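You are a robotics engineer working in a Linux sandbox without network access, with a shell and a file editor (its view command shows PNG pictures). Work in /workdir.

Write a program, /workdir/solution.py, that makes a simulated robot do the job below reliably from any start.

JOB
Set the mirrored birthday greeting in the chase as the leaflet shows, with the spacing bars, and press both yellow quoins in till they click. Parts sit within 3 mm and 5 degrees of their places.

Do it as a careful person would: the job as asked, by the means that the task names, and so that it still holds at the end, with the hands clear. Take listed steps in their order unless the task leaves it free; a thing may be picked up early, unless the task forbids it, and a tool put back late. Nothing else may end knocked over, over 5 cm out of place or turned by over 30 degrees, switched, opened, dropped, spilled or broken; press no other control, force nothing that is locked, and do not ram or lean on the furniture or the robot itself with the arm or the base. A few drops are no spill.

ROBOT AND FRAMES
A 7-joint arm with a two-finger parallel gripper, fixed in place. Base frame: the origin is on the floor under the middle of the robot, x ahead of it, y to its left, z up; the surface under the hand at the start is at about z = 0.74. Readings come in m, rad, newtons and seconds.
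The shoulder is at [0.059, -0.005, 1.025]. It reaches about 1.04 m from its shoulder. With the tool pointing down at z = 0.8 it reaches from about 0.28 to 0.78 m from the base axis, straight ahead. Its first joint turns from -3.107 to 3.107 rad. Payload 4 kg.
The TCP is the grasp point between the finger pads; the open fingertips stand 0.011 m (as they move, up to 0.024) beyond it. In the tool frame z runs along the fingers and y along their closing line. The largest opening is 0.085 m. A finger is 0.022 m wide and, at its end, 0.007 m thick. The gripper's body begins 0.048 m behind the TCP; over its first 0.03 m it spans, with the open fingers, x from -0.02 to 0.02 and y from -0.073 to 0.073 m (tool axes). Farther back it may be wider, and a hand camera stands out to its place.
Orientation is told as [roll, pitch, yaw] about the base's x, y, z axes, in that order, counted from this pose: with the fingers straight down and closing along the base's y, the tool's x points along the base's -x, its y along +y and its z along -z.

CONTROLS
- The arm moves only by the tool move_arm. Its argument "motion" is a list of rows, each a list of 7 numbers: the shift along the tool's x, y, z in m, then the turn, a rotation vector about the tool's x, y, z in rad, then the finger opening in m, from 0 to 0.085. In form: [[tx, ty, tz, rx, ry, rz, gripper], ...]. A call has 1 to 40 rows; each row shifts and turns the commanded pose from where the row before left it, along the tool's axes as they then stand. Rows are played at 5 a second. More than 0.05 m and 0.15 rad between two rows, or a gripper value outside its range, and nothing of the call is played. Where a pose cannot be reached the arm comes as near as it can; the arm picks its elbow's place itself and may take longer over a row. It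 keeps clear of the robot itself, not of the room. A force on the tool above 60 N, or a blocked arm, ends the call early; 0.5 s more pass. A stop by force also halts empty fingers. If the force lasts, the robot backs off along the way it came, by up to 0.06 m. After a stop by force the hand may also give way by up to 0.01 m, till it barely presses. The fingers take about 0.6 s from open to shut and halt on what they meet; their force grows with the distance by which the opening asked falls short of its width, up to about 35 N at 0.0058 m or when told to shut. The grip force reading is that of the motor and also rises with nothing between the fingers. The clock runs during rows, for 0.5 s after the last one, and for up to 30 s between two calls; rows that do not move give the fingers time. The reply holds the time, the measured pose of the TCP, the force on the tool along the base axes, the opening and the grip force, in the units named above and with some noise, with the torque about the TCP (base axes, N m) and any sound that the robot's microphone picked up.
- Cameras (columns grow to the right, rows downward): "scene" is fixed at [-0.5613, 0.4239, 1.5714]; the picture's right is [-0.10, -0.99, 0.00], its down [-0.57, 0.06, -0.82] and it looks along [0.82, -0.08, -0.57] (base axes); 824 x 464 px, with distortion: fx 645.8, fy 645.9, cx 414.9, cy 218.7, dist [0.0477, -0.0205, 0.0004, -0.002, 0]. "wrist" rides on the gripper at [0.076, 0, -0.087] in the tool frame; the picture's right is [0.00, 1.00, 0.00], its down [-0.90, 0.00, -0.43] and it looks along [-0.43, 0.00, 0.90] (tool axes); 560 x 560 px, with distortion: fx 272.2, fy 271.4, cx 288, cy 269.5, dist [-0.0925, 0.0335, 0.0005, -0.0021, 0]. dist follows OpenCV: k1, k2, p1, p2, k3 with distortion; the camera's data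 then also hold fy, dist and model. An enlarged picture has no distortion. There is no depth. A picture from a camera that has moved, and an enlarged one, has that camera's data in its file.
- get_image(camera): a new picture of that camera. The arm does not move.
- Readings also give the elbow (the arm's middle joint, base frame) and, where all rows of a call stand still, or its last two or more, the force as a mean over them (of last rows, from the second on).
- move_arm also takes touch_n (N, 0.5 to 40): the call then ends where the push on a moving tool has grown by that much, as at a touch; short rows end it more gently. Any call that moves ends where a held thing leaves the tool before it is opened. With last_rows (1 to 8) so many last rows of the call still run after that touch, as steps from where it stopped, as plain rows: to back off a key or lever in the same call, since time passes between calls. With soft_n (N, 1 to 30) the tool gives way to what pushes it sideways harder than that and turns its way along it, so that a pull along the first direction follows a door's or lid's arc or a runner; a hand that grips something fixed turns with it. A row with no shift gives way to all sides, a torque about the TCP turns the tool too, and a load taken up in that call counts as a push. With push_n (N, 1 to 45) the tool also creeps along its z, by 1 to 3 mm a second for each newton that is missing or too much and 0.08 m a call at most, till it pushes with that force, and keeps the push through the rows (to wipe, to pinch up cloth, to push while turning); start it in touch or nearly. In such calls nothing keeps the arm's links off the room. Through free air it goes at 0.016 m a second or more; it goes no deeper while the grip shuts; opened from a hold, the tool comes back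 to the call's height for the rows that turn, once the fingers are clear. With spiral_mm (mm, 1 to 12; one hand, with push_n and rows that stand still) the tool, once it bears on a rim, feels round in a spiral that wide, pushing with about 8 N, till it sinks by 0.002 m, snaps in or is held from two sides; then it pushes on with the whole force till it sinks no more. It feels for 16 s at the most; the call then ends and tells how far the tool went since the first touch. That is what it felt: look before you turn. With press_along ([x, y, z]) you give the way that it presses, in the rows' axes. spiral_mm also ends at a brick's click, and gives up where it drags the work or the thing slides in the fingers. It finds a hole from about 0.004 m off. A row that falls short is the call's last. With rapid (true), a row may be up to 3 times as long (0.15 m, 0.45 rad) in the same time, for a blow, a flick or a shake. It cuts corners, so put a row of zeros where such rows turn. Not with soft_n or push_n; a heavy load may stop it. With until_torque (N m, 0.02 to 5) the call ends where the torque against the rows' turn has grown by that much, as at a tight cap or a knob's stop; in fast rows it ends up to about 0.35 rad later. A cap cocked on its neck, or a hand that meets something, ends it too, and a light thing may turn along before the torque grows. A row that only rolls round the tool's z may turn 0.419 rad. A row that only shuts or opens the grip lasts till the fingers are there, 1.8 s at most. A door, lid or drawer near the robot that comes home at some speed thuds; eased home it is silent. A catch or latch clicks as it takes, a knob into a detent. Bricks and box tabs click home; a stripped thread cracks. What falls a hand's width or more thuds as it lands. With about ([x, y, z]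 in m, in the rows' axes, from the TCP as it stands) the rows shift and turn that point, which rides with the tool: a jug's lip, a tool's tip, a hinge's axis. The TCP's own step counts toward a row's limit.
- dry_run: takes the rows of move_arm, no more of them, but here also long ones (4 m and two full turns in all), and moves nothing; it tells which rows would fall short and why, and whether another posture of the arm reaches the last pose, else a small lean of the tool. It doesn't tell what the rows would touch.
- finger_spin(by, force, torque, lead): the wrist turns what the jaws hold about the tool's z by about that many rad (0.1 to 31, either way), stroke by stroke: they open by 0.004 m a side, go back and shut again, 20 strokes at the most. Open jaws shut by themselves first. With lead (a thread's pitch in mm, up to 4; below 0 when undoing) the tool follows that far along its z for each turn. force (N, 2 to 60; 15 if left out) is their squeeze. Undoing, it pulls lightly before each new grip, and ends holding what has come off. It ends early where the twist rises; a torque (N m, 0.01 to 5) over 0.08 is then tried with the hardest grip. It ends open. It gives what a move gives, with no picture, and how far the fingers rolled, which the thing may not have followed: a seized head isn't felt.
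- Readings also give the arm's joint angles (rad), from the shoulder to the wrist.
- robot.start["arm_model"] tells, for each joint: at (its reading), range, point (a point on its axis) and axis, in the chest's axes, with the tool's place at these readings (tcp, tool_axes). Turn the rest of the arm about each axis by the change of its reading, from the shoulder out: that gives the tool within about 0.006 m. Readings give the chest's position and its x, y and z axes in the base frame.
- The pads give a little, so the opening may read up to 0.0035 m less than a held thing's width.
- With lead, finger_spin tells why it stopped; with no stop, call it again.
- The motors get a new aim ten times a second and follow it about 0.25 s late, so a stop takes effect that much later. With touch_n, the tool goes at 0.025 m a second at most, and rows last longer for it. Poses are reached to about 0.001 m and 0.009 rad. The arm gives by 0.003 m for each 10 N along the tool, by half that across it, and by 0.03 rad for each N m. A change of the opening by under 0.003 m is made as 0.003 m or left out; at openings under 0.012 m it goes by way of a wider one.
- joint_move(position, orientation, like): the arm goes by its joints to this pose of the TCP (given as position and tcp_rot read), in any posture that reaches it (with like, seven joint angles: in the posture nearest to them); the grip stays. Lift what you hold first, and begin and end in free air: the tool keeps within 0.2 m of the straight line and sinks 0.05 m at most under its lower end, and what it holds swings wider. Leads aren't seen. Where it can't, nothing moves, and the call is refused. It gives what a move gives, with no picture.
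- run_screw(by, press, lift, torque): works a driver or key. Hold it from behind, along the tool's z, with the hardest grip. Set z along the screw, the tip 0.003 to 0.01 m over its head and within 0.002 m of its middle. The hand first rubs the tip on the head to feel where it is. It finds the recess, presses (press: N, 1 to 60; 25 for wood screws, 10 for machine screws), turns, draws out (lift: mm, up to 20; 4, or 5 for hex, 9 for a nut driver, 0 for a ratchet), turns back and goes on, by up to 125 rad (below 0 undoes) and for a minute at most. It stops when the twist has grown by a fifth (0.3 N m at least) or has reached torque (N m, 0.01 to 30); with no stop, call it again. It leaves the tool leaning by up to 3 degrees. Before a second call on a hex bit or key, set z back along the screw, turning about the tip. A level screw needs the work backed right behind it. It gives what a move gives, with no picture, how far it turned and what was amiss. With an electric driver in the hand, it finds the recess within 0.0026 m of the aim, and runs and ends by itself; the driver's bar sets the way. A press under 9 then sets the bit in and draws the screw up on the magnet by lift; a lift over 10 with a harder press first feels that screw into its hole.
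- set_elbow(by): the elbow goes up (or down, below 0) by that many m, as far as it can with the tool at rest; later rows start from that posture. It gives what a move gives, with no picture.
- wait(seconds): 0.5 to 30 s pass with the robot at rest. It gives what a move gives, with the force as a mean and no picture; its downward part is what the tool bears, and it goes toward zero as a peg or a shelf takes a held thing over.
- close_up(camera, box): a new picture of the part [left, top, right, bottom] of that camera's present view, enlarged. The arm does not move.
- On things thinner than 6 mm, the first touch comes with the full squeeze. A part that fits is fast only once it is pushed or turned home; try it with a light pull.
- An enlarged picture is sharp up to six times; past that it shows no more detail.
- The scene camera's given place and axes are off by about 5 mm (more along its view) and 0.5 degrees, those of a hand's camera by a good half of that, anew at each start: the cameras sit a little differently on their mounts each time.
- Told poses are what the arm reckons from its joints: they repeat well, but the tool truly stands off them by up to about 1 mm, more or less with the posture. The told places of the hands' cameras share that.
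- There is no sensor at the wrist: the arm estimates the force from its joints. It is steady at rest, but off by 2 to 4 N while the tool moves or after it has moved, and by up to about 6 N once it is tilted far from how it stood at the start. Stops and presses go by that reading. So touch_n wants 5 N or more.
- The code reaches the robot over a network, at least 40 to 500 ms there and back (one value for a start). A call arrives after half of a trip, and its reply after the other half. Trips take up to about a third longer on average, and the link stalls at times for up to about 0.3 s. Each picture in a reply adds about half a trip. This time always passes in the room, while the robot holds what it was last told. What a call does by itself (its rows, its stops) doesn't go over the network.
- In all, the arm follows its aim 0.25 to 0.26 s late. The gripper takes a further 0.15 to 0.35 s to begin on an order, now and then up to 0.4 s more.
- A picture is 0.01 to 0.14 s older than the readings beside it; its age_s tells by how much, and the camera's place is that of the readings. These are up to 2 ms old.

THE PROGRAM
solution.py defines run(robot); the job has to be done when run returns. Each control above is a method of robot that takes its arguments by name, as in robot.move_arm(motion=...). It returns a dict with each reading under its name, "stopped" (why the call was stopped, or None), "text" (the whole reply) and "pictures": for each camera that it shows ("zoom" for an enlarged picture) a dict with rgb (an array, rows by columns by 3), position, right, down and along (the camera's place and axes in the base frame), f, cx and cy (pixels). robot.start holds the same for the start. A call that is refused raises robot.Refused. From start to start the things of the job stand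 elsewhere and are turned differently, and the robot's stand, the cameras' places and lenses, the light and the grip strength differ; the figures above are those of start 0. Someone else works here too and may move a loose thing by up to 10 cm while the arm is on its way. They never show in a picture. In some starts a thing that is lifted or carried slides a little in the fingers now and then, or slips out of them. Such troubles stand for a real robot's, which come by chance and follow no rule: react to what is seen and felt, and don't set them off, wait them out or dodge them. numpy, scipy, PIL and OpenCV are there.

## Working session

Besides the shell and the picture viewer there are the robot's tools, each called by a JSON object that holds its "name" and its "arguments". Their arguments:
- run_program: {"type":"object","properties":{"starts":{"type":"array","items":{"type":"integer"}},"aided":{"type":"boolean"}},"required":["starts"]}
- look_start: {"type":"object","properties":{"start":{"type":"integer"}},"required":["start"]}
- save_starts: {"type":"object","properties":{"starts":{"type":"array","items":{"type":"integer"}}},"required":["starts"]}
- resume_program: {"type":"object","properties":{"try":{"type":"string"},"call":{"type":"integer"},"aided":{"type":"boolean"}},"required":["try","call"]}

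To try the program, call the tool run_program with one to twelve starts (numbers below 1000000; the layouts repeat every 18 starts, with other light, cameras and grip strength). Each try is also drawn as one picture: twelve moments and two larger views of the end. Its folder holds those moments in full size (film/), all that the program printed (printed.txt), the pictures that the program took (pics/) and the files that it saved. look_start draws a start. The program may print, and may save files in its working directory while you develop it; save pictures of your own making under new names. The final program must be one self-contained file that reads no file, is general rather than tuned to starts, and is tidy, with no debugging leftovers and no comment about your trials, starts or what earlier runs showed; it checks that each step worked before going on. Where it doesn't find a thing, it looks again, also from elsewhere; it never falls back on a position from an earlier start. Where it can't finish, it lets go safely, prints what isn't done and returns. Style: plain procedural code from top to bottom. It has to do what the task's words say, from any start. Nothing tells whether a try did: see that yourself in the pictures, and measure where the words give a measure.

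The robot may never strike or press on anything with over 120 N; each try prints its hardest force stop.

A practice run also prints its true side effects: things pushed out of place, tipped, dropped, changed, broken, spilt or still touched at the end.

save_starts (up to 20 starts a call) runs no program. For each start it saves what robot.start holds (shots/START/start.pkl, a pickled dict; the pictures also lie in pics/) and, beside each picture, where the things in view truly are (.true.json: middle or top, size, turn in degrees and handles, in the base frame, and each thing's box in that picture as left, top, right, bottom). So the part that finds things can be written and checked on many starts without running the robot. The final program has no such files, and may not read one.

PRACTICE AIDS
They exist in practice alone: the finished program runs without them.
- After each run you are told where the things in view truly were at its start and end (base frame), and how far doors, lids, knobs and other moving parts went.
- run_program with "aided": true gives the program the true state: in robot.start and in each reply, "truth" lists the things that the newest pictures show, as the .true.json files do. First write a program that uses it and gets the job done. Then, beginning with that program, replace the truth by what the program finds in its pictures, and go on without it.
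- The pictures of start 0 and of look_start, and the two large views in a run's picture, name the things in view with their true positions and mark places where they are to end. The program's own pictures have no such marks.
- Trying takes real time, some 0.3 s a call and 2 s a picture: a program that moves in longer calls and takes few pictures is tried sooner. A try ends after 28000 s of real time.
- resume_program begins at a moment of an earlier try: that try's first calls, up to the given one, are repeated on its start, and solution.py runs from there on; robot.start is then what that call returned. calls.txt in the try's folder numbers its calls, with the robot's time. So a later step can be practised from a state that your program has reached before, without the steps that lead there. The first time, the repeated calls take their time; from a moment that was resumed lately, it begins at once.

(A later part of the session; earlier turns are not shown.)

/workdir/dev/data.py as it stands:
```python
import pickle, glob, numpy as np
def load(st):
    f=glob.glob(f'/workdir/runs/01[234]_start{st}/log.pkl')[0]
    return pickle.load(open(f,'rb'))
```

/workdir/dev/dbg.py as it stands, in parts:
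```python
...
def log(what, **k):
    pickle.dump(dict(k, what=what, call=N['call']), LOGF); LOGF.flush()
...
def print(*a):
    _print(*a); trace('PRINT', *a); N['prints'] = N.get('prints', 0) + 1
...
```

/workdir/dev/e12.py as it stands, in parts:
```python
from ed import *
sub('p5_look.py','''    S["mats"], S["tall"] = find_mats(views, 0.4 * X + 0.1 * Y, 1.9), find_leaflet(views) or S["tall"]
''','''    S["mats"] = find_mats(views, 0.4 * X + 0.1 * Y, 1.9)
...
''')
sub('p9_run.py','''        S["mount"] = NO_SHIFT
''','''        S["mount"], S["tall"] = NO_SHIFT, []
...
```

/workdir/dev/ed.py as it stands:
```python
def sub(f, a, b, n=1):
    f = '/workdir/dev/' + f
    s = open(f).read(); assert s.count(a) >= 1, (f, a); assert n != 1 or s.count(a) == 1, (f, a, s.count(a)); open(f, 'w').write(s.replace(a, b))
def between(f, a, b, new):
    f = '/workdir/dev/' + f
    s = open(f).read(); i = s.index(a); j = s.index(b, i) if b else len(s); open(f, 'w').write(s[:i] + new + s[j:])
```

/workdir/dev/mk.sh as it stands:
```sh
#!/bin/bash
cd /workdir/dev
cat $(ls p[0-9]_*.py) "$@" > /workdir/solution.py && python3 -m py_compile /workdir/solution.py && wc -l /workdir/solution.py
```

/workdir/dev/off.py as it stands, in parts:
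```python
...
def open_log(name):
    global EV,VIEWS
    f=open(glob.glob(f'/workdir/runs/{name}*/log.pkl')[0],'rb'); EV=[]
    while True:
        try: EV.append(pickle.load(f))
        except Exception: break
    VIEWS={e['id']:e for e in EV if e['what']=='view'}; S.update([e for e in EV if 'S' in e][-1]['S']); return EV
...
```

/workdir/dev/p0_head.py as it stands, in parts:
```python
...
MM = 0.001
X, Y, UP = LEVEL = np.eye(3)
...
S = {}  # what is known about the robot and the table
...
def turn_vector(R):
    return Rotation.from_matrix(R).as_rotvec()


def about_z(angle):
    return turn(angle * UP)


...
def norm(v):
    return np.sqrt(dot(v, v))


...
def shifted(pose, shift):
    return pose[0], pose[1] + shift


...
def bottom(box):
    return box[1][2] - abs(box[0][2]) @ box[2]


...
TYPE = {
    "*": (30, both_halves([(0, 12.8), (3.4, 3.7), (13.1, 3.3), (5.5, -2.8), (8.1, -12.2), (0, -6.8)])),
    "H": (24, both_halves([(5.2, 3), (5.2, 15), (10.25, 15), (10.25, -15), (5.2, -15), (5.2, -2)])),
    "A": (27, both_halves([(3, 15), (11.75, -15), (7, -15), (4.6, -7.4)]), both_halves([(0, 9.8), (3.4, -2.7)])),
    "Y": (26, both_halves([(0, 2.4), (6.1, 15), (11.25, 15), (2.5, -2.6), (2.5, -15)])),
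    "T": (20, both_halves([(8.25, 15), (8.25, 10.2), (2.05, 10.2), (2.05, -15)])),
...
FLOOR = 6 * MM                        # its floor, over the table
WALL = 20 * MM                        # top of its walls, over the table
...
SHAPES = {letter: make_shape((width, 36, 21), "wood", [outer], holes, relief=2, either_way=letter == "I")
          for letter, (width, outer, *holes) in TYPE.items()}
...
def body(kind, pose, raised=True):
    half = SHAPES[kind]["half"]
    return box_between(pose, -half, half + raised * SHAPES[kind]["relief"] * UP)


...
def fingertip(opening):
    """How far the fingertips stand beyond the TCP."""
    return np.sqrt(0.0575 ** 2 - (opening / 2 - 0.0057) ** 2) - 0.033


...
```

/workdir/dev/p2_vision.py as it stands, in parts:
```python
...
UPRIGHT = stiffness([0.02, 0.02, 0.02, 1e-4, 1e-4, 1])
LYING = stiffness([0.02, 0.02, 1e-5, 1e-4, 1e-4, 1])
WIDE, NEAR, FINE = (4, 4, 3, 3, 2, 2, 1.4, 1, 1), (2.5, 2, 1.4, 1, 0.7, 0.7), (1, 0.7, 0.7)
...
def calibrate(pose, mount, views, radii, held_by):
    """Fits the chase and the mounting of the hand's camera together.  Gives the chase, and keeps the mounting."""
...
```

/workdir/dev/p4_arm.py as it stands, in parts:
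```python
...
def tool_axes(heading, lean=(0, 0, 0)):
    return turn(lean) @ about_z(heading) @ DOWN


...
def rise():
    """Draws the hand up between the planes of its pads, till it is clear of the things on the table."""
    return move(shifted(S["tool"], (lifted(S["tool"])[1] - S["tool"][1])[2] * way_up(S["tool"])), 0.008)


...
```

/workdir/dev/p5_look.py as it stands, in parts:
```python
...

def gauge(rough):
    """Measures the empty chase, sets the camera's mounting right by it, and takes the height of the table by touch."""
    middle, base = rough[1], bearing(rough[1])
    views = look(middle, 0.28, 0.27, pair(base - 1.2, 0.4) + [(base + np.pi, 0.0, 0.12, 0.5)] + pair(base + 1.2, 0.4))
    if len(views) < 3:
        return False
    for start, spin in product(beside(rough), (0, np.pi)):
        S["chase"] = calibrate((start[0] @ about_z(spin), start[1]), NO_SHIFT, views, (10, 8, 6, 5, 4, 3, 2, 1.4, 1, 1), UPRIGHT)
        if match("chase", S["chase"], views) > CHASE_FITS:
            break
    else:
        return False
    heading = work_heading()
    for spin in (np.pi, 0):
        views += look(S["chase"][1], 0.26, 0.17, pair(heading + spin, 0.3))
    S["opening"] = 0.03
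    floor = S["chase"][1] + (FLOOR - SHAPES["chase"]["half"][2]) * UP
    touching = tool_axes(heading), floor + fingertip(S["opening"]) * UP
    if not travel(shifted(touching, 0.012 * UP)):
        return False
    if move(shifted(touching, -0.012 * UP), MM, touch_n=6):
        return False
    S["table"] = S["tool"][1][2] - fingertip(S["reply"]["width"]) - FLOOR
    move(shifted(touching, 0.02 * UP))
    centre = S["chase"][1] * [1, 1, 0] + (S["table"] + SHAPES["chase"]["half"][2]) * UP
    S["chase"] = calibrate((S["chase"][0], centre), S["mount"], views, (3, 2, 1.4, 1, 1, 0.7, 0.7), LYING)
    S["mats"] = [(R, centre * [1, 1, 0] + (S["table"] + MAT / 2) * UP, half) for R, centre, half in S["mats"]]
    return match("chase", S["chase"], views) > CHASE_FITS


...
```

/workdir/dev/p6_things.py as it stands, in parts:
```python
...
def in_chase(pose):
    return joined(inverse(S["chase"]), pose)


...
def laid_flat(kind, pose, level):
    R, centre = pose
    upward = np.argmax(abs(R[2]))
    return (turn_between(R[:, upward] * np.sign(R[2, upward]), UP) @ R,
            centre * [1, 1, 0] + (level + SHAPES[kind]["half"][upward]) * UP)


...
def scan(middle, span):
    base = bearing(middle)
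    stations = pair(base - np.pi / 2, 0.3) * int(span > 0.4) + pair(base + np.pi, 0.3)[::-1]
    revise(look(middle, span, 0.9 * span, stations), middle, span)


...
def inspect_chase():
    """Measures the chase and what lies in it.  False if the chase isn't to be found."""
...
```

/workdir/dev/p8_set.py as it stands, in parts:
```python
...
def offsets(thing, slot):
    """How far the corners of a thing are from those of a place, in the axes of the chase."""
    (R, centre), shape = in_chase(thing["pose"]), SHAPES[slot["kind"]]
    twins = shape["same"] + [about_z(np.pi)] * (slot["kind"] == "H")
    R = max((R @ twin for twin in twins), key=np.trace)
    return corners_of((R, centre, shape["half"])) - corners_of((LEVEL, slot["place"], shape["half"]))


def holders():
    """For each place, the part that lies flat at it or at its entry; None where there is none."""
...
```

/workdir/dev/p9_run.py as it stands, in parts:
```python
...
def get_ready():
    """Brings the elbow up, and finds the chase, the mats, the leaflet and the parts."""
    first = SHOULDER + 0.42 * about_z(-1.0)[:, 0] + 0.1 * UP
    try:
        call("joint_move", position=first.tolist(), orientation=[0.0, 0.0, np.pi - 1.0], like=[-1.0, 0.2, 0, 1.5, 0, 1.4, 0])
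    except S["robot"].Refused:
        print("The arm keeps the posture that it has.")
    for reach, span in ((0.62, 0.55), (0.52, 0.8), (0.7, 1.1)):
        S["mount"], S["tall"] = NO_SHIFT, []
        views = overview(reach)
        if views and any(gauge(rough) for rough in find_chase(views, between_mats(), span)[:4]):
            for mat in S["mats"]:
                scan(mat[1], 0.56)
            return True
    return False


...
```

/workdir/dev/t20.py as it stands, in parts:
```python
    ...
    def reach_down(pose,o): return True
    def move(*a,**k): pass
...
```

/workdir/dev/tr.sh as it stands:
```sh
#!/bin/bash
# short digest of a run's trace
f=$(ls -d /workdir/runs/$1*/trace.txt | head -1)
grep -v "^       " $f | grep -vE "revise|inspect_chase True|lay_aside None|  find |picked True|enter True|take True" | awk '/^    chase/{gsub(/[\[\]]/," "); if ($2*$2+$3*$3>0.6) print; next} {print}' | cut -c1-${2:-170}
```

```bash
cd /workdir/dev; cat > e13.py <<'EOF'
from ed import *
between('p5_look.py','''    S["opening"] = 0.03
''','''    S["mats"] = [(R, centre * [1, 1, 0]''','''    R, centre = S["chase"] = calibrate(S["chase"], S["mount"], views, (3, 2, 1.4, 1, 1), UPRIGHT)
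    S["table"] = bottom(body("chase", S["chase"]))
    S["table"] = feel_level(centre * [1, 1, 0] + (S["table"] + FLOOR) * UP, heading) - FLOOR
    centre = centre * [1, 1, 0] + (S["table"] + SHAPES["chase"]["half"][2]) * UP
    S["chase"] = calibrate((R, centre), S["mount"], views, NEAR, LYING)
''')
sub('p5_look.py','''def gauge(rough):''','''def feel_level(point, heading):
    """The height of a surface that was seen at a point: as the fingers feel it, if they find it about there."""
    touching = tool_axes(heading), point + fingertip(0.03) * UP
    if not reach_down(shifted(touching, 4 * MM * UP), 0.03):
        return point[2]
    met = not move(shifted(touching, -6 * MM * UP), MM, touch_n=6)
    felt = S["tool"][1][2] - fingertip(S["reply"]["width"])
    rise()
    return felt if met and abs(felt - point[2]) < 2 * MM else point[2]


def gauge(rough):''')
sub('p9_run.py','''                scan(mat[1], 0.56)
            return True''','''                scan(mat[1], 0.56)
            return inspect_chase()''')
EOF
python3 e13.py; sed -n '/^def feel_level/,/^def work_heading/p' p5_look.py
cat > fin.py <<'EOF'
exec(open('/workdir/dev/off.py').read())
for run in sorted(sum([glob.glob(f'/workdir/runs/{a}*/log.pkl') for a in sys.argv[1:]],[])):
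    run=run.split('/')[-2]; open_log(run); H=holders()
    if not all(H): print(run,'missing',sum(not h for h in H)); continue
    d=np.array([offsets(h,s).mean(0)*1e3 for h,s in zip(H,S['slots'])])
    ang=[min(np.degrees(norm(turn_vector(in_chase(h['pose'])[0]@t))) for t in SHAPES[h['kind']]['same']+[about_z(np.pi)]*(h['kind']=='H')) for h in H]
    L=[i for i,s in enumerate(S['slots']) if s['kind'] in TYPE]
    print(run,f'letters {norm(d[L]).max():.1f}','brown',d[7],'red',d[16],'silver',d[17],'quoins',d[18],d[19],f'ang {max(ang):.1f}','clicks',len(S['clicks']))
EOF
python3 fin.py 029 030
```

```text
def feel_level(point, heading):
    """The height of a surface that was seen at a point: as the fingers feel it, if they find it about there."""
    touching = tool_axes(heading), point + fingertip(0.03) * UP
    if not reach_down(shifted(touching, 4 * MM * UP), 0.03):
        return point[2]
    met = not move(shifted(touching, -6 * MM * UP), MM, touch_n=6)
    felt = S["tool"][1][2] - fingertip(S["reply"]["width"])
    rise()
    return felt if met and abs(felt - point[2]) < 2 * MM else point[2]


def gauge(rough):
    """Measures the empty chase, sets the camera's mounting right by it, and takes the height of the table by touch."""
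    middle, base = rough[1], bearing(rough[1])
    views = look(middle, 0.28, 0.27, pair(base - 1.2, 0.4) + [(base + np.pi, 0.0, 0.12, 0.5)] + pair(base + 1.2, 0.4))
    if len(views) < 3:
        return False
    for start, spin in product(beside(rough), (0, np.pi)):
        S["chase"] = calibrate((start[0] @ about_z(spin), start[1]), NO_SHIFT, views, (10, 8, 6, 5, 4, 3, 2, 1.4, 1, 1), UPRIGHT)
        if match("chase", S["chase"], views) > CHASE_FITS:
            break
    else:
        return False
    heading = work_heading()
    for spin in (np.pi, 0):
        views += look(S["chase"][1], 0.26, 0.17, pair(heading + spin, 0.3))
    R, centre = S["chase"] = calibrate(S["chase"], S["mount"], views, (3, 2, 1.4, 1, 1), UPRIGHT)
    S["table"] = bottom(body("chase", S["chase"]))
    S["table"] = feel_level(centre * [1, 1, 0] + (S["table"] + FLOOR) * UP, heading) - FLOOR
    centre = centre * [1, 1, 0] + (S["table"] + SHAPES["chase"]["half"][2]) * UP
    S["chase"] = calibrate((R, centre), S["mount"], views, NEAR, LYING)
    S["mats"] = [(R, centre * [1, 1, 0] + (S["table"] + MAT / 2) * UP, half) for R, centre, half in S["mats"]]
    return match("chase", S["chase"], views) > CHASE_FITS


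def work_heading():
029_start71 letters 0.4 brown [ 0.17 -0.65  0.01] red [ 0.39 -0.38  0.  ] silver [0.46 0.29 0.01] quoins [ 0.05 -0.37  0.02] [ 0.   -0.44  0.01] ang 0.8 clicks 2
029_start72 letters 0.4 brown [-0.52 -0.38 -0.  ] red [ 0.88 -0.14 -0.  ] silver [ 0.69  0.58 -0.  ] quoins [ 0.1  -0.34 -0.  ] [ 0.07 -0.37 -0.  ] ang 0.5 clicks 2
029_start76 letters 0.4 brown [ 0.11 -0.42 -0.  ] red [-0.1  -0.28 -0.  ] silver [ 0.01  0.47 -0.01] quoins [ 0.11 -0.41 -0.01] [-0.02 -0.36 -0.01] ang 0.6 clicks 2
029_start77 missing 20
029_start79 letters 0.5 brown [-0.46 -0.45 -0.02] red [ 0.92 -0.38 -0.02] silver [ 0.18  0.14 -0.03] quoins [ 0.09 -0.42 -0.03] [-0.25 -0.45 -0.03] ang 0.5 clicks 2
029_start83 missing 12
030_start101 letters 0.4 brown [-0.13 -1.21  1.54] red [ 0.69 -0.29 -0.01] silver [ 0.49  0.33 -0.01] quoins [-0.05 -0.42 -0.01] [-0.13 -0.41 -0.02] ang 2.2 clicks 2
030_start73 letters 0.5 brown [ 0.01 -0.3  -0.  ] red [-0.21 -0.17 -0.  ] silver [ 0.07  0.35 -0.01] quoins [ 0.2  -0.5  -0.01] [-0.02 -0.44 -0.01] ang 0.4 clicks 2
030_start74 missing 18
030_start81 letters 0.4 brown [-0.62 -0.62 -0.  ] red [ 0.97 -0.33 -0.  ] silver [ 1.07  0.06 -0.01] quoins [ 0.1  -0.49 -0.01] [-0.03 -0.44 -0.01] ang 0.8 clicks 2
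030_start82 letters 0.4 brown [-0.25 -0.09  0.  ] red [-0.49 -0.55  0.  ] silver [ 0.56 -0.01  0.  ] quoins [ 0.03 -0.41  0.  ] [-0.11 -0.49  0.  ] ang 0.5 clicks 2
030_start85 letters 1.1 brown [-0.08 -0.2   0.  ] red [-0.15 -0.28 -0.01] silver [ 0.43  0.09 -0.  ] quoins [ 0.16 -0.54  0.  ] [ 0.02 -0.5  -0.01] ang 0.6 clicks 2
030_start88 letters 0.6 brown [-0.43 -0.21 -0.02] red [ 0.43 -0.08 -0.02] silver [ 0.22  0.23 -0.02] quoins [ 0.13 -0.44 -0.02] [-0.37 -0.56 -0.02] ang 1.1 clicks 2
030_start95 letters 0.5 brown [-0.41 -0.35 -0.  ] red [ 0.61 -0.39 -0.  ] silver [ 0.11  0.12 -0.  ] quoins [ 0.03 -0.38 -0.01] [-0.05 -0.42 -0.  ] ang 0.7 clicks 2
```

```bash
cd /workdir/dev; python3 - <<'EOF'
from ed import *
sub('p5_look.py','''    R, centre = S["chase"] = calibrate(S["chase"], S["mount"], views, (3, 2, 1.4, 1, 1), UPRIGHT)
    S["table"] = bottom(body("chase", S["chase"]))
    S["table"] = feel_level(centre * [1, 1, 0] + (S["table"] + FLOOR) * UP, heading) - FLOOR
    centre = centre * [1, 1, 0] + (S["table"] + SHAPES["chase"]["half"][2]) * UP
    S["chase"] = calibrate((R, centre), S["mount"], views, NEAR, LYING)
''','''    seen = calibrate(S["chase"], S["mount"], views, NEAR, UPRIGHT)
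    S["table"] = feel_level(seen[1] + (FLOOR - WALL / 2) * UP, heading) - FLOOR
    S["chase"] = calibrate(laid_flat("chase", seen, S["table"]), S["mount"], views, NEAR, LYING)
''')
EOF
./mk.sh dbg.py
```

```text
1872 /workdir/solution.py
```

{"name": "run_program", "arguments": {"starts": [92,93,96,98,102,104,105,110,119,112]}}

```text
start 92: the program ran to its end; ended at 2201 s after 857 calls; force stops 0; side effects: none; picture: runs/031_start92/film.png
truly, at the start (base frame, m): steel chase middle [0.434, 0.418, 0.75], turned 26.0 degrees; star block middle [0.666, 0.051, 0.761], turned -32.0 degrees; letter h block middle [0.137, 0.479, 0.752], turned 155.0 degrees; letter a block middle [0.112, 0.598, 0.761], turned -43.0 degrees; letter p block middle [0.393, 0.592, 0.761], turned -176.0 degrees; letter p block middle [0.623, 0.151, 0.761], turned -161.0 degrees; letter y block middle [0.233, 0.444, 0.761], turned 172.0 degrees; star block middle [0.206, 0.525, 0.761], turned -141.0 degrees; letter b block middle [0.312, 0.586, 0.761], turned -120.0 degrees; letter i block middle [0.27, 0.628, 0.761], turned -65.0 degrees; letter r block middle [0.525, 0.06, 0.752], turned -90.0 degrees; letter t block middle [0.222, 0.571, 0.761], turned 59.0 degrees; letter h block middle [0.334, 0.691, 0.752], turned -126.0 degrees; letter d block middle [0.538, 0.206, 0.761], turned -138.0 degrees; letter a block middle [0.158, 0.686, 0.761], turned 100.0 degrees; letter y block middle [0.211, 0.76, 0.758], turned 35.0 degrees
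truly, at the end (base frame, m): steel chase middle [0.435, 0.418, 0.75], turned 26.0 degrees; star block middle [0.358, 0.425, 0.758], turned 26.0 degrees; letter h block middle [0.468, 0.478, 0.758], turned 26.0 degrees; letter a block middle [0.445, 0.467, 0.758], turned 26.0 degrees; letter p block middle [0.405, 0.447, 0.758], turned 26.0 degrees; letter p block middle [0.423, 0.457, 0.758], turned 26.0 degrees; letter y block middle [0.377, 0.381, 0.758], turned 26.0 degrees; star block middle [0.492, 0.49, 0.758], turned 26.0 degrees; letter b block middle [0.517, 0.449, 0.758], turned 26.0 degrees; letter i block middle [0.502, 0.441, 0.758], turned 26.0 degrees; letter r block middle [0.486, 0.434, 0.758], turned 26.0 degrees; letter t block middle [0.466, 0.424, 0.758], turned 26.0 degrees; letter h block middle [0.447, 0.415, 0.758], turned 26.0 degrees; letter d block middle [0.425, 0.404, 0.758], turned 26.0 degrees; letter a block middle [0.401, 0.392, 0.758], turned 26.0 degrees; letter y block middle [0.383, 0.437, 0.758], turned 26.0 degrees
The red bar caught on its way in.
The forme is set and both quoins have clicked.
steps 48 calls 857 views 223 cpu 127

start 93: the program ran to its end; ended at 1557 s after 766 calls; force stops 0; side effects: none; picture: runs/031_start93/film.png
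truly, at the start (base frame, m): steel chase middle [0.425, 0.381, 0.75], turned 34.0 degrees; star block middle [0.502, 0.018, 0.752], turned -26.0 degrees; letter h block middle [0.158, 0.572, 0.761], turned -48.0 degrees; letter a block middle [0.098, 0.585, 0.761], turned 29.0 degrees; letter p block middle [0.136, 0.449, 0.761], turned -145.0 degrees; letter p block middle [0.539, -0.015, 0.752], turned -56.0 degrees; letter y block middle [0.261, 0.573, 0.761], turned 28.0 degrees; star block middle [0.286, 0.633, 0.757], turned 19.0 degrees; letter b block middle [0.321, 0.528, 0.761], turned 158.0 degrees; letter i block middle [0.086, 0.489, 0.761], turned 15.0 degrees; letter r block middle [0.602, 0.002, 0.761], turned 46.0 degrees; letter t block middle [0.129, 0.528, 0.761], turned -148.0 degrees; letter h block middle [0.133, 0.677, 0.761], turned -11.0 degrees; letter d block middle [0.461, 0.163, 0.761], turned 51.0 degrees; letter a block middle [0.186, 0.477, 0.761], turned -180.0 degrees; letter y block middle [0.217, 0.647, 0.761], turned -39.0 degrees
truly, at the end (base frame, m): steel chase middle [0.425, 0.381, 0.75], turned 34.0 degrees; star block middle [0.471, 0.461, 0.758], turned 34.0 degrees; letter h block middle [0.449, 0.446, 0.758], turned 34.0 degrees; letter a block middle [0.428, 0.432, 0.758], turned 34.0 degrees; letter p block middle [0.391, 0.406, 0.758], turned 34.0 degrees; letter p block middle [0.408, 0.418, 0.758], turned 34.0 degrees; letter y block middle [0.373, 0.336, 0.758], turned 34.0 degrees; star block middle [0.348, 0.377, 0.758], turned 34.0 degrees; letter b block middle [0.502, 0.424, 0.758], turned 34.0 degrees; letter i block middle [0.488, 0.414, 0.758], turned 34.0 degrees; letter r block middle [0.473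, 0.404, 0.758], turned 34.0 degrees; letter t block middle [0.455, 0.392, 0.758], turned 34.0 degrees; letter h block middle [0.437, 0.38, 0.758], turned 34.0 degrees; letter d block middle [0.417, 0.366, 0.758], turned 34.0 degrees; letter a block middle [0.396, 0.351, 0.758], turned 34.0 degrees; letter y block middle [0.371, 0.393, 0.758], turned 34.0 degrees
The grip on the letter A missed.
The red bar slipped out of the fingers.
The forme is set and both quoins have clicked.
steps 47 calls 766 views 196 cpu 87

start 96: the program ran to its end; ended at 2087 s after 1003 calls; force stops 0; side effects: none; picture: runs/031_start96/film.png
truly, at the start (base frame, m): steel chase middle [0.527, -0.129, 0.75], turned -41.0 degrees; star block middle [0.327, -0.539, 0.752], turned -112.0 degrees; letter h block middle [0.43, 0.161, 0.761], turned -70.0 degrees; letter a block middle [0.387, 0.226, 0.761], turned 3.0 degrees; letter p block middle [0.594, 0.167, 0.761], turned 125.0 degrees; letter p block middle [0.31, -0.437, 0.752], turned -111.0 degrees; letter y block middle [0.598, 0.274, 0.761], turned -50.0 degrees; star block middle [0.475, 0.051, 0.761], turned -44.0 degrees; letter b block middle [0.499, 0.128, 0.761], turned -19.0 degrees; letter i block middle [0.526, 0.222, 0.761], turned -169.0 degrees; letter r block middle [0.465, -0.506, 0.761], turned -83.0 degrees; letter t block middle [0.337, 0.146, 0.752], turned 45.0 degrees; letter h block middle [0.563, 0.099, 0.761], turned 66.0 degrees; letter d block middle [0.396, -0.355, 0.761], turned 69.0 degrees; letter a block middle [0.412, 0.062, 0.761], turned 1.0 degrees; letter y block middle [0.554, 0.035, 0.761], turned 121.0 degrees
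truly, at the end (base frame, m): steel chase middle [0.527, -0.129, 0.75], turned -41.0 degrees; star block middle [0.503, -0.057, 0.758], turned -41.0 degrees; letter h block middle [0.596, -0.136, 0.758], turned -41.0 degrees; letter a block middle [0.491, -0.109, 0.758], turned -41.0 degrees; letter p block middle [0.558, -0.104, 0.758], turned -41.0 degrees; letter p block middle [0.542, -0.09, 0.758], turned -41.0 degrees; letter y block middle [0.524, -0.075, 0.758], turned -41.0 degrees; star block middle [0.616, -0.153, 0.758], turned -41.0 degrees; letter b block middle [0.588, -0.192, 0.758], turned -41.0 degrees; letter i block middle [0.575, -0.181, 0.758], turned 139.0 degrees; letter r block middle [0.562, -0.17, 0.758], turned -41.0 degrees; letter t block middle [0.546, -0.156, 0.758], turned -41.0 degrees; letter h block middle [0.529, -0.142, 0.758], turned -41.0 degrees; letter d block middle [0.51, -0.126, 0.758], turned -41.0 degrees; letter a block middle [0.576, -0.119, 0.758], turned -41.0 degrees; letter y block middle [0.47, -0.092, 0.758], turned -40.0 degrees
The forme is set and both quoins have clicked.
steps 52 calls 1003 views 279 cpu 114

start 98: the program ran to its end; ended at 973 s after 435 calls; force stops 0; side effects: none; picture: runs/031_start98/film.png
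truly, at the start (base frame, m): steel chase middle [0.479, 0.353, 0.75], turned 105.0 degrees; star block middle [0.478, 0.038, 0.752], turned -15.0 degrees; letter h block middle [0.213, 0.543, 0.761], turned -54.0 degrees; letter a block middle [0.115, 0.537, 0.761], turned -47.0 degrees; letter p block middle [0.292, 0.604, 0.761], turned 157.0 degrees; letter p block middle [0.61, 0.076, 0.761], turned 23.0 degrees; letter y block middle [0.38, 0.512, 0.761], turned -51.0 degrees; star block middle [0.232, 0.337, 0.757], turned 13.0 degrees; letter b block middle [0.34, 0.579, 0.761], turned -126.0 degrees; letter i block middle [0.186, 0.609, 0.761], turned -48.0 degrees; letter r block middle [0.534, 0.067, 0.761], turned -31.0 degrees; letter t block middle [0.158, 0.507, 0.761], turned -149.0 degrees; letter h block middle [0.265, 0.516, 0.761], turned 157.0 degrees; letter d block middle [0.544, 0.132, 0.761], turned -147.0 degrees; letter a block middle [0.214, 0.442, 0.761], turned -137.0 degrees; letter y block middle [0.334, 0.454, 0.761], turned 175.0 degrees
truly, at the end (base frame, m): steel chase middle [0.479, 0.353, 0.75], turned 105.0 degrees; star block middle [0.457, 0.279, 0.758], turned 105.0 degrees; letter h block middle [0.426, 0.397, 0.758], turned 105.0 degrees; letter a block middle [0.432, 0.373, 0.758], turned 105.0 degrees; letter p block middle [0.444, 0.329, 0.758], turned 105.0 degrees; letter p block middle [0.439, 0.349, 0.758], turned 105.0 degrees; letter y block middle [0.45, 0.306, 0.758], turned 105.0 degrees; star block middle [0.419, 0.423, 0.758], turned 105.0 degrees; letter b block middle [0.34, 0.579, 0.761], turned -126.0 degrees; letter i block middle [0.186, 0.609, 0.761], turned -48.0 degrees; letter r block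 middle [0.534, 0.067, 0.761], turned -31.0 degrees; letter t block middle [0.158, 0.507, 0.761], turned -149.0 degrees; letter h block middle [0.265, 0.516, 0.761], turned 157.0 degrees; letter d block middle [0.544, 0.132, 0.761], turned -147.0 degrees; letter a block middle [0.214, 0.442, 0.761], turned -137.0 degrees; letter y block middle [0.334, 0.454, 0.761], turned 175.0 degrees
Not done: brown bar, letter B, letter I, letter R, letter T, letter H, letter D, letter A, letter Y, red bar, silver bar, quoin, quoin.
steps 17 calls 435 views 138 cpu 64

start 102: the program ran to its end; ended at 1555 s after 766 calls; force stops 0; side effects: none; picture: runs/031_start102/film.png
truly, at the start (base frame, m): steel chase middle [0.48, 0.312, 0.75], turned 61.0 degrees; star block middle [0.599, -0.076, 0.752], turned -36.0 degrees; letter h block middle [0.14, 0.416, 0.756], turned 118.0 degrees; letter a block middle [0.189, 0.45, 0.761], turned 66.0 degrees; letter p block middle [0.351, 0.563, 0.761], turned 31.0 degrees; letter p block middle [0.72, 0.018, 0.761], turned 113.0 degrees; letter y block middle [0.095, 0.507, 0.757], turned 94.0 degrees; star block middle [0.315, 0.411, 0.761], turned -50.0 degrees; letter b block middle [0.349, 0.472, 0.761], turned -125.0 degrees; letter i block middle [0.318, 0.516, 0.761], turned 133.0 degrees; letter r block middle [0.552, -0.021, 0.752], turned -134.0 degrees; letter t block middle [0.258, 0.593, 0.761], turned -68.0 degrees; letter h block middle [0.405, 0.535, 0.757], turned 144.0 degrees; letter d block middle [0.642, 0.242, 0.757], turned -165.0 degrees; letter a block middle [0.27, 0.376, 0.761], turned -77.0 degrees; letter y block middle [0.288, 0.462, 0.761], turned -50.0 degrees
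truly, at the end (base frame, m): steel chase middle [0.48, 0.312, 0.75], turned 61.0 degrees; star block middle [0.414, 0.274, 0.758], turned 61.0 degrees; letter h block middle [0.473, 0.381, 0.758], turned 61.0 degrees; letter a block middle [0.468, 0.272, 0.758], turned 61.0 degrees; letter p block middle [0.439, 0.319, 0.758], turned 61.0 degrees; letter p block middle [0.449, 0.338, 0.758], turned 61.0 degrees; letter y block middle [0.455, 0.249, 0.758], turned 61.0 degrees; star block middle [0.486, 0.405, 0.758], turned 61.0 degrees; letter b block middle [0.53, 0.385, 0.758], turned 61.0 degrees; letter i block middle [0.522, 0.37, 0.758], turned 61.0 degrees; letter r block middle [0.513, 0.355, 0.758], turned 61.0 degrees; letter t block middle [0.503, 0.336, 0.758], turned 61.0 degrees; letter h block middle [0.492, 0.317, 0.758], turned 61.0 degrees; letter d block middle [0.48, 0.295, 0.758], turned 61.0 degrees; letter a block middle [0.461, 0.359, 0.758], turned 61.0 degrees; letter y block middle [0.428, 0.299, 0.758], turned 61.0 degrees
The forme is set and both quoins have clicked.
steps 46 calls 766 views 197 cpu 84

start 104: the program ran to its end; ended at 1617 s after 789 calls; force stops 0; side effects: none; picture: runs/031_start104/film.png
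truly, at the start (base frame, m): steel chase middle [0.441, 0.418, 0.75], turned -124.0 degrees; star block middle [0.55, 0.15, 0.761], turned -44.0 degrees; letter h block middle [0.249, 0.647, 0.761], turned 132.0 degrees; letter a block middle [0.196, 0.621, 0.761], turned 37.0 degrees; letter p block middle [0.294, 0.694, 0.761], turned -55.0 degrees; letter p block middle [0.546, 0.081, 0.757], turned 171.0 degrees; letter y block middle [0.356, 0.576, 0.761], turned -142.0 degrees; star block middle [0.275, 0.501, 0.761], turned -2.0 degrees; letter b block middle [0.073, 0.584, 0.761], turned 65.0 degrees; letter i block middle [0.207, 0.667, 0.761], turned -112.0 degrees; letter r block middle [0.704, 0.118, 0.761], turned 11.0 degrees; letter t block middle [0.168, 0.572, 0.761], turned 169.0 degrees; letter h block middle [0.227, 0.705, 0.761], turned -43.0 degrees; letter d block middle [0.508, 0.192, 0.761], turned -51.0 degrees; letter a block middle [0.206, 0.486, 0.761], turned -1.0 degrees; letter y block middle [0.262, 0.567, 0.761], turned -48.0 degrees
truly, at the end (base frame, m): steel chase middle [0.441, 0.418, 0.75], turned -124.0 degrees; star block middle [0.511, 0.45, 0.758], turned -124.0 degrees; letter h block middle [0.429, 0.415, 0.758], turned -124.0 degrees; letter a block middle [0.456, 0.37, 0.758], turned -124.0 degrees; letter p block middle [0.47, 0.39, 0.758], turned -124.0 degrees; letter p block middle [0.481, 0.407, 0.758], turned -124.0 degrees; letter y block middle [0.472, 0.479, 0.758], turned -124.0 degrees; star block middle [0.426, 0.327, 0.758], turned -124.0 degrees; letter b block middle [0.385, 0.351, 0.758], turned -124.0 degrees; letter i block middle [0.394, 0.365, 0.758], turned 56.0 degrees; letter r block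 middle [0.404, 0.379, 0.758], turned -124.0 degrees; letter t block middle [0.416, 0.397, 0.758], turned -124.0 degrees; letter h block middle [0.442, 0.349, 0.758], turned -124.0 degrees; letter d block middle [0.442, 0.435, 0.758], turned -124.0 degrees; letter a block middle [0.457, 0.457, 0.758], turned -124.0 degrees; letter y block middle [0.495, 0.427, 0.758], turned -124.0 degrees
The red bar slipped out of the fingers.
The forme is set and both quoins have clicked.
steps 49 calls 789 views 200 cpu 84

start 105: the program ran to its end; ended at 1975 s after 841 calls; force stops 0; side effects: none; picture: runs/031_start105/film.png
truly, at the start (base frame, m): steel chase middle [0.52, -0.032, 0.75], turned 131.0 degrees; star block middle [0.38, -0.272, 0.761], turned -5.0 degrees; letter h block middle [0.492, 0.284, 0.761], turned -96.0 degrees; letter a block middle [0.353, 0.305, 0.752], turned 179.0 degrees; letter p block middle [0.59, 0.297, 0.761], turned -167.0 degrees; letter p block middle [0.416, -0.473, 0.752], turned 173.0 degrees; letter y block middle [0.53, 0.377, 0.761], turned -100.0 degrees; star block middle [0.533, 0.139, 0.761], turned -76.0 degrees; letter b block middle [0.605, 0.24, 0.761], turned -2.0 degrees; letter i block middle [0.493, 0.236, 0.761], turned 67.0 degrees; letter r block middle [0.45, -0.352, 0.761], turned 11.0 degrees; letter t block middle [0.552, 0.231, 0.761], turned -68.0 degrees; letter h block middle [0.61, 0.393, 0.757], turned -162.0 degrees; letter d block middle [0.433, -0.229, 0.761], turned -3.0 degrees; letter a block middle [0.382, 0.176, 0.761], turned 85.0 degrees; letter y block middle [0.433, 0.392, 0.756], turned 93.0 degrees
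truly, at the end (base frame, m): steel chase middle [0.52, -0.032, 0.75], turned 131.0 degrees; star block middle [0.435, 0.005, 0.758], turned 131.0 degrees; letter h block middle [0.453, -0.015, 0.758], turned 131.0 degrees; letter a block middle [0.47, -0.035, 0.758], turned 131.0 degrees; letter p block middle [0.486, -0.053, 0.758], turned 131.0 degrees; letter p block middle [0.499, -0.068, 0.758], turned 131.0 degrees; letter y block middle [0.571, -0.077, 0.758], turned 131.0 degrees; star block middle [0.533, -0.107, 0.758], turned 131.0 degrees; letter b block middle [0.469, 0.04, 0.758], turned 131.0 degrees; letter i block middle [0.48, 0.027, 0.758], turned 131.0 degrees; letter r block middle [0.491, 0.014, 0.758], turned 131.0 degrees; letter t block middle [0.506, -0.002, 0.758], turned 131.0 degrees; letter h block middle [0.52, -0.019, 0.758], turned 131.0 degrees; letter d block middle [0.536, -0.037, 0.758], turned 131.0 degrees; letter a block middle [0.553, -0.057, 0.758], turned 131.0 degrees; letter y block middle [0.515, -0.086, 0.758], turned 131.0 degrees
The grip on the letter A missed.
The forme is set and both quoins have clicked.
steps 53 calls 841 views 221 cpu 89

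start 110: the program ran to its end; ended at 2083 s after 955 calls; force stops 0; side effects: none; picture: runs/031_start110/film.png
truly, at the start (base frame, m): steel chase middle [0.434, 0.418, 0.75], turned 26.0 degrees; star block middle [0.666, 0.051, 0.761], turned -32.0 degrees; letter h block middle [0.137, 0.479, 0.752], turned 155.0 degrees; letter a block middle [0.112, 0.598, 0.761], turned -43.0 degrees; letter p block middle [0.393, 0.592, 0.761], turned -176.0 degrees; letter p block middle [0.623, 0.151, 0.761], turned -161.0 degrees; letter y block middle [0.233, 0.444, 0.761], turned 172.0 degrees; star block middle [0.206, 0.525, 0.761], turned -141.0 degrees; letter b block middle [0.312, 0.586, 0.761], turned -120.0 degrees; letter i block middle [0.27, 0.628, 0.761], turned -65.0 degrees; letter r block middle [0.525, 0.06, 0.752], turned -90.0 degrees; letter t block middle [0.222, 0.571, 0.761], turned 59.0 degrees; letter h block middle [0.334, 0.691, 0.752], turned -126.0 degrees; letter d block middle [0.538, 0.206, 0.761], turned -138.0 degrees; letter a block middle [0.158, 0.686, 0.761], turned 100.0 degrees; letter y block middle [0.211, 0.76, 0.758], turned 35.0 degrees
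truly, at the end (base frame, m): steel chase middle [0.434, 0.418, 0.75], turned 26.0 degrees; star block middle [0.492, 0.49, 0.758], turned 26.0 degrees; letter h block middle [0.468, 0.478, 0.758], turned 26.0 degrees; letter a block middle [0.445, 0.467, 0.758], turned 26.0 degrees; letter p block middle [0.405, 0.447, 0.758], turned 26.0 degrees; letter p block middle [0.423, 0.457, 0.758], turned 26.0 degrees; letter y block middle [0.383, 0.437, 0.758], turned 26.0 degrees; star block middle [0.358, 0.425, 0.758], turned 26.0 degrees; letter b block middle [0.517, 0.448, 0.758], turned 26.0 degrees; letter i block middle [0.502, 0.441, 0.758], turned 26.0 degrees; letter r block middle [0.486, 0.433, 0.758], turned 26.0 degrees; letter t block middle [0.466, 0.424, 0.758], turned 26.0 degrees; letter h block middle [0.447, 0.415, 0.758], turned 26.0 degrees; letter d block middle [0.425, 0.404, 0.758], turned 26.0 degrees; letter a block middle [0.401, 0.392, 0.758], turned 26.0 degrees; letter y block middle [0.377, 0.381, 0.758], turned 26.0 degrees
The star block slipped out of the fingers.
The letter R slipped out of the fingers.
The letter R slipped out of the fingers.
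The grip on the letter R missed.
The letter A slipped out of the fingers.
The forme is set and both quoins have clicked.
steps 52 calls 955 views 259 cpu 138

start 119: the program ran to its end; ended at 2263 s after 966 calls; force stops 0; side effects: none; picture: runs/031_start119/film.png
truly, at the start (base frame, m): steel chase middle [0.543, 0.301, 0.75], turned -43.0 degrees; star block middle [0.796, 0.021, 0.761], turned 107.0 degrees; letter h block middle [0.281, 0.539, 0.761], turned -74.0 degrees; letter a block middle [0.237, 0.506, 0.761], turned 55.0 degrees; letter p block middle [0.376, 0.397, 0.761], turned 33.0 degrees; letter p block middle [0.678, -0.082, 0.752], turned -60.0 degrees; letter y block middle [0.303, 0.407, 0.761], turned -48.0 degrees; star block middle [0.47, 0.443, 0.761], turned -29.0 degrees; letter b block middle [0.436, 0.596, 0.751], turned -51.0 degrees; letter i block middle [0.234, 0.383, 0.752], turned 107.0 degrees; letter r block middle [0.791, -0.07, 0.752], turned -50.0 degrees; letter t block middle [0.177, 0.441, 0.752], turned -93.0 degrees; letter h block middle [0.366, 0.617, 0.761], turned -111.0 degrees; letter d block middle [0.688, 0.223, 0.758], turned -86.0 degrees; letter a block middle [0.346, 0.364, 0.761], turned -44.0 degrees; letter y block middle [0.404, 0.462, 0.761], turned -145.0 degrees
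truly, at the end (base frame, m): steel chase middle [0.543, 0.301, 0.75], turned -43.0 degrees; star block middle [0.522, 0.375, 0.758], turned -43.0 degrees; letter h block middle [0.611, 0.291, 0.758], turned -43.0 degrees; letter a block middle [0.593, 0.309, 0.758], turned -43.0 degrees; letter p block middle [0.575, 0.325, 0.758], turned -43.0 degrees; letter p block middle [0.56, 0.34, 0.758], turned -43.0 degrees; letter y block middle [0.543, 0.356, 0.758], turned -43.0 degrees; star block middle [0.631, 0.273, 0.758], turned -43.0 degrees; letter b block middle [0.601, 0.235, 0.758], turned -43.0 degrees; letter i block middle [0.589, 0.247, 0.758], turned 137.0 degrees; letter r block middle [0.576, 0.259, 0.758], turned -43.0 degrees; letter t block middle [0.56, 0.273, 0.758], turned -43.0 degrees; letter h block middle [0.544, 0.288, 0.758], turned -43.0 degrees; letter d block middle [0.526, 0.305, 0.758], turned -43.0 degrees; letter a block middle [0.507, 0.323, 0.758], turned -43.0 degrees; letter y block middle [0.488, 0.341, 0.758], turned -43.0 degrees
The forme is set and both quoins have clicked.
steps 53 calls 966 views 262 cpu 95

start 112: the program ran to its end; ended at 890 s after 474 calls; force stops 0; side effects: none; picture: runs/031_start112/film.png
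truly, at the start (base frame, m): steel chase middle [0.571, 0.286, 0.75], turned -135.0 degrees; star block middle [0.738, 0.068, 0.761], turned -9.0 degrees; letter h block middle [0.319, 0.509, 0.761], turned -52.0 degrees; letter a block middle [0.326, 0.597, 0.761], turned -49.0 degrees; letter p block middle [0.381, 0.411, 0.761], turned -112.0 degrees; letter p block middle [0.661, 0.059, 0.761], turned -58.0 degrees; letter y block middle [0.285, 0.397, 0.761], turned -80.0 degrees; star block middle [0.459, 0.436, 0.761], turned 165.0 degrees; letter b block middle [0.347, 0.363, 0.761], turned -164.0 degrees; letter i block middle [0.224, 0.497, 0.761], turned -76.0 degrees; letter r block middle [0.681, 0.01, 0.761], turned 135.0 degrees; letter t block middle [0.262, 0.456, 0.761], turned -41.0 degrees; letter h block middle [0.371, 0.641, 0.758], turned 170.0 degrees; letter d block middle [0.604, 0.101, 0.761], turned 117.0 degrees; letter a block middle [0.18, 0.524, 0.758], turned -109.0 degrees; letter y block middle [0.47, 0.535, 0.758], turned 127.0 degrees
truly, at the end (base frame, m): steel chase middle [0.571, 0.286, 0.75], turned -135.0 degrees; star block middle [0.54, 0.199, 0.758], turned -135.0 degrees; letter h block middle [0.559, 0.218, 0.758], turned -135.0 degrees; letter a block middle [0.326, 0.597, 0.761], turned -49.0 degrees; letter p block middle [0.609, 0.268, 0.758], turned -135.0 degrees; letter p block middle [0.594, 0.253, 0.758], turned -135.0 degrees; letter y block middle [0.626, 0.285, 0.758], turned -135.0 degrees; star block middle [0.649, 0.308, 0.758], turned -135.0 degrees; letter b block middle [0.347, 0.363, 0.761], turned -164.0 degrees; letter i block middle [0.224, 0.497, 0.761], turned -76.0 degrees; letter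 r block middle [0.681, 0.01, 0.761], turned 135.0 degrees; letter t block middle [0.262, 0.456, 0.761], turned -41.0 degrees; letter h block middle [0.371, 0.641, 0.758], turned 170.0 degrees; letter d block middle [0.604, 0.101, 0.761], turned 117.0 degrees; letter a block middle [0.577, 0.236, 0.758], turned -135.0 degrees; letter y block middle [0.42, 0.443, 0.761], turned -120.0 degrees
The brown bar slipped out of the fingers.
The grip on the letter Y missed.
The letter Y caught on its way in.
The letter Y caught on its way in.
The letter Y caught on its way in.
The letter Y caught on its way in.
The letter Y caught on its way in.
The letter Y caught on its way in.
The letter Y caught on its way in.
The letter Y caught on its way in.
The letter Y caught on its way in.
The letter Y caught on its way in.
The letter Y caught on its way in.
The letter Y caught on its way in.
The letter Y caught on its way in.
The letter Y caught on its way in.
The letter Y caught on its way in.
Not done: letter Y, star block, brown bar, letter B, letter I, letter R, letter T, letter H, letter D, letter A, letter Y, red bar, silver bar, quoin, quoin.
steps 20 calls 474 views 126 cpu 54
```

```bash
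cd /workdir/dev; python3 fin.py 031; ./tr.sh 031_start98 170 | awk '/^STEP 14/{f=1} f' | head -40; echo; ./tr.sh 031_start112 170 | awk '/^STEP 13/{f=1} f' | head -56
```

```text
031_start102 letters 0.4 brown [0.26 0.3  0.01] red [-0.24 -0.17  0.01] silver [0.03 0.57 0.01] quoins [-0.06 -0.33  0.01] [-0.05 -0.43  0.01] ang 1.2 clicks 2
031_start104 letters 0.4 brown [-1.14 -0.4   0.  ] red [ 0.13 -0.25 -0.  ] silver [0.55 0.15 0.  ] quoins [ 0.12 -0.43  0.  ] [ 0.06 -0.45 -0.  ] ang 0.5 clicks 3
031_start105 letters 0.5 brown [-0.65 -0.36  0.  ] red [ 0.77 -0.12 -0.  ] silver [ 0.91  0.2  -0.  ] quoins [ 0.27 -0.49 -0.  ] [ 0.1  -0.42 -0.01] ang 0.5 clicks 2
031_start110 letters 0.4 brown [ 0.39 -0.46 -0.02] red [ 0.87 -0.17 -0.02] silver [ 0.65  0.21 -0.02] quoins [ 0.11 -0.42 -0.02] [-0.1  -0.48 -0.03] ang 1.4 clicks 2
031_start112 missing 14
031_start119 letters 0.4 brown [-0.49 -0.47 -0.  ] red [ 1.05 -0.39 -0.  ] silver [ 0.83  0.1  -0.  ] quoins [ 0.08 -0.44 -0.  ] [ 0.01 -0.44 -0.  ] ang 0.6 clicks 2
031_start92 letters 0.4 brown [ 0.33 -0.34  0.  ] red [ 0.69 -0.15  0.01] silver [0.68 0.57 0.01] quoins [ 0.02 -0.42  0.01] [-0.13 -0.46  0.01] ang 1.2 clicks 2
031_start93 letters 0.6 brown [ 0.35 -0.32 -0.01] red [-0.2   0.01 -0.02] silver [ 0.22  0.59 -0.02] quoins [ 0.08 -0.41 -0.01] [ 0.04 -0.34 -0.02] ang 1.2 clicks 2
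031_start96 letters 1.3 brown [ 0.   -0.61  0.01] red [-0.14 -0.26  0.01] silver [0.82 0.32 0.01] quoins [-0.03 -0.45  0.01] [-0.14 -0.5   0.01] ang 0.5 clicks 2
031_start98 missing 13
STEP 14 call 307 slot 7 brown bar None None cpu 40
  examine bro:0.59 at(743.8,122.8,15.4) y133.1 t1
  pick bro:0.59 at(743.8,122.8,15.4) y133.1 t1 lean 1 w 12 open 24 askew 0 tip [ 0.  0. -3.]
    load 88 True shift [-1.07  0.56  0.88] turn [ 0.   -0.9  -0.05]
    load 89 True shift [-0.14  0.05  0.17] turn [ 0.   -0.78 -0.07]
STEP 15 call 328 slot 7 brown bar bro:0.40 in(4.4,-2.0,3.0) y180.0 t3 [ -4.65 -17.96  -0.33] cpu 42
  push_for (0, array([  4.35, -21.51,   4.  ]), array([ 0.  , 20.91, -0.  ]), 90)
  push_for (0.055, array([-123.65,    8.6 ,    9.5 ]), array([ 9.45,  0.  , -0.  ]), 90)
STEP 16 call 346 slot 7 brown bar None None cpu 46
PRINT Not done: brown bar, letter B, letter I, letter R, letter T, letter H, letter D, letter A, letter Y, red bar, silver bar, quoin, quoin.
PRINT steps 17 calls 435 views 138 cpu 64

STEP 13 call 283 slot 6 * *:0.95 in(-72.1,28.0,6.5) y0.5 t0 [ -6.79 -11.67   0.  ] cpu 35
  push_for (0, array([-72.15,  -3.45,   4.  ]), array([-0.  , 14.85, -0.  ]), -90)
  push_for (0, array([-100.65,   39.6 ,   16.5 ]), array([ 9.95, -0.  ,  0.  ]), 0)
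STEP 14 call 295 slot 7 brown bar None None cpu 35
  examine bro:0.79 at(900.9,138.7,7.0) y126.0 t3
  pick bro:0.79 at(900.9,138.7,7.0) y126.0 t3 lean 25 w 12 open 24 askew 0.3 tip [-0.  0.  4.]
  enter False
    load 83 True shift [-1.45  0.29  0.35] turn [-0.02  1.02  1.33]
PRINT The brown bar slipped out of the fingers.
STEP 15 call 317 slot 5 Y None None cpu 39
  examine Y:0.85 at(470.3,533.8,17.7) y127.1 t24
  pick Y:0.85 at(470.3,533.8,17.7) y127.1 t24 lean 6 w 26 open 44 askew 0 tip [0. 0. 4.]
PRINT The grip on the letter Y missed.
  picked False
  take False
STEP 16 call 332 slot 5 Y None None cpu 42
  examine None
  examine Y:0.78 at(561.1,518.4,11.5) y88.7 t1
  pick Y:0.78 at(561.1,518.4,11.5) y88.7 t1 lean 15 w 26 open 44 askew 0 tip [0.  0.  7.5]
    load 98 True shift [-0.82 -0.41  1.36] turn [-0.   -0.03 -0.07]
PRINT The letter Y caught on its way in.
    load 99 True shift [ 0.1  -0.22 -0.02] turn [-0.01  0.19  0.05]
PRINT The letter Y caught on its way in.
    load 100 True shift [ 0.29  0.17 -0.12] turn [ 0.    0.64 -0.06]
PRINT The letter Y caught on its way in.
    load 101 True shift [-0.18 -0.25 -0.06] turn [-0.   -0.02 -0.05]
PRINT The letter Y caught on its way in.
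    load 102 True shift [ 0.11  0.09 -0.22] turn [-0.    0.08  0.02]
PRINT The letter Y caught on its way in.
  enter False
    load 103 True shift [-0.01  0.01  0.11] turn [ 0.   -0.12 -0.03]
STEP 17 call 385 slot 5 Y None None cpu 46
  examine Y:0.89 at(421.9,441.0,20.4) y150.1 t0
  pick Y:0.89 at(421.9,441.0,20.4) y150.1 t0 lean 15 w 36 open 54 askew 0 tip [4.  0.  2.5]
    load 108 True shift [-0.86 -0.24  0.96] turn [ 0.01  0.58 -0.21]
PRINT The letter Y caught on its way in.
    load 109 True shift [-0.06  0.11 -0.06] turn [ 0.01  0.05 -0.06]
PRINT The letter Y caught on its way in.
    load 110 True shift [ 0.07  0.12 -0.03] turn [ 0.01  0.03 -0.06]
PRINT The letter Y caught on its way in.
    load 111 True shift [-0.14  0.02 -0.2 ] turn [-0.   -0.19  0.11]
PRINT The letter Y caught on its way in.
    load 112 True shift [-0.17 -0.01  0.14] turn [-0.   -0.65  0.13]
PRINT The letter Y caught on its way in.
  enter False
    load 113 True shift [ 0.25  0.16 -0.02] turn [ 0.    0.67 -0.1 ]
STEP 18 call 431 slot 5 Y None None cpu 50
  examine Y:0.85 at(420.7,441.2,19.9) y-119.8 t0
  pick Y:0.85 at(420.7,441.2,19.9) y-119.8 t0 lean 15 w 36 open 54 askew 0 tip [4.  0.  2.5]
    load 118 True shift [-0.63  0.03  0.58] turn [ 0.    0.85 -0.06]
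PRINT The letter Y caught on its way in.
    load 119 True shift [-0.26 -0.1   0.13] turn [ 0.    0.27 -0.02]
PRINT The letter Y caught on its way in.
    load 120 True shift [-0.03  0.2  -0.22] turn [-0.   -0.54  0.16]
PRINT The letter Y caught on its way in.
    load 121 True shift [0.09 0.07 0.04] turn [ 0.    0.24 -0.03]
```

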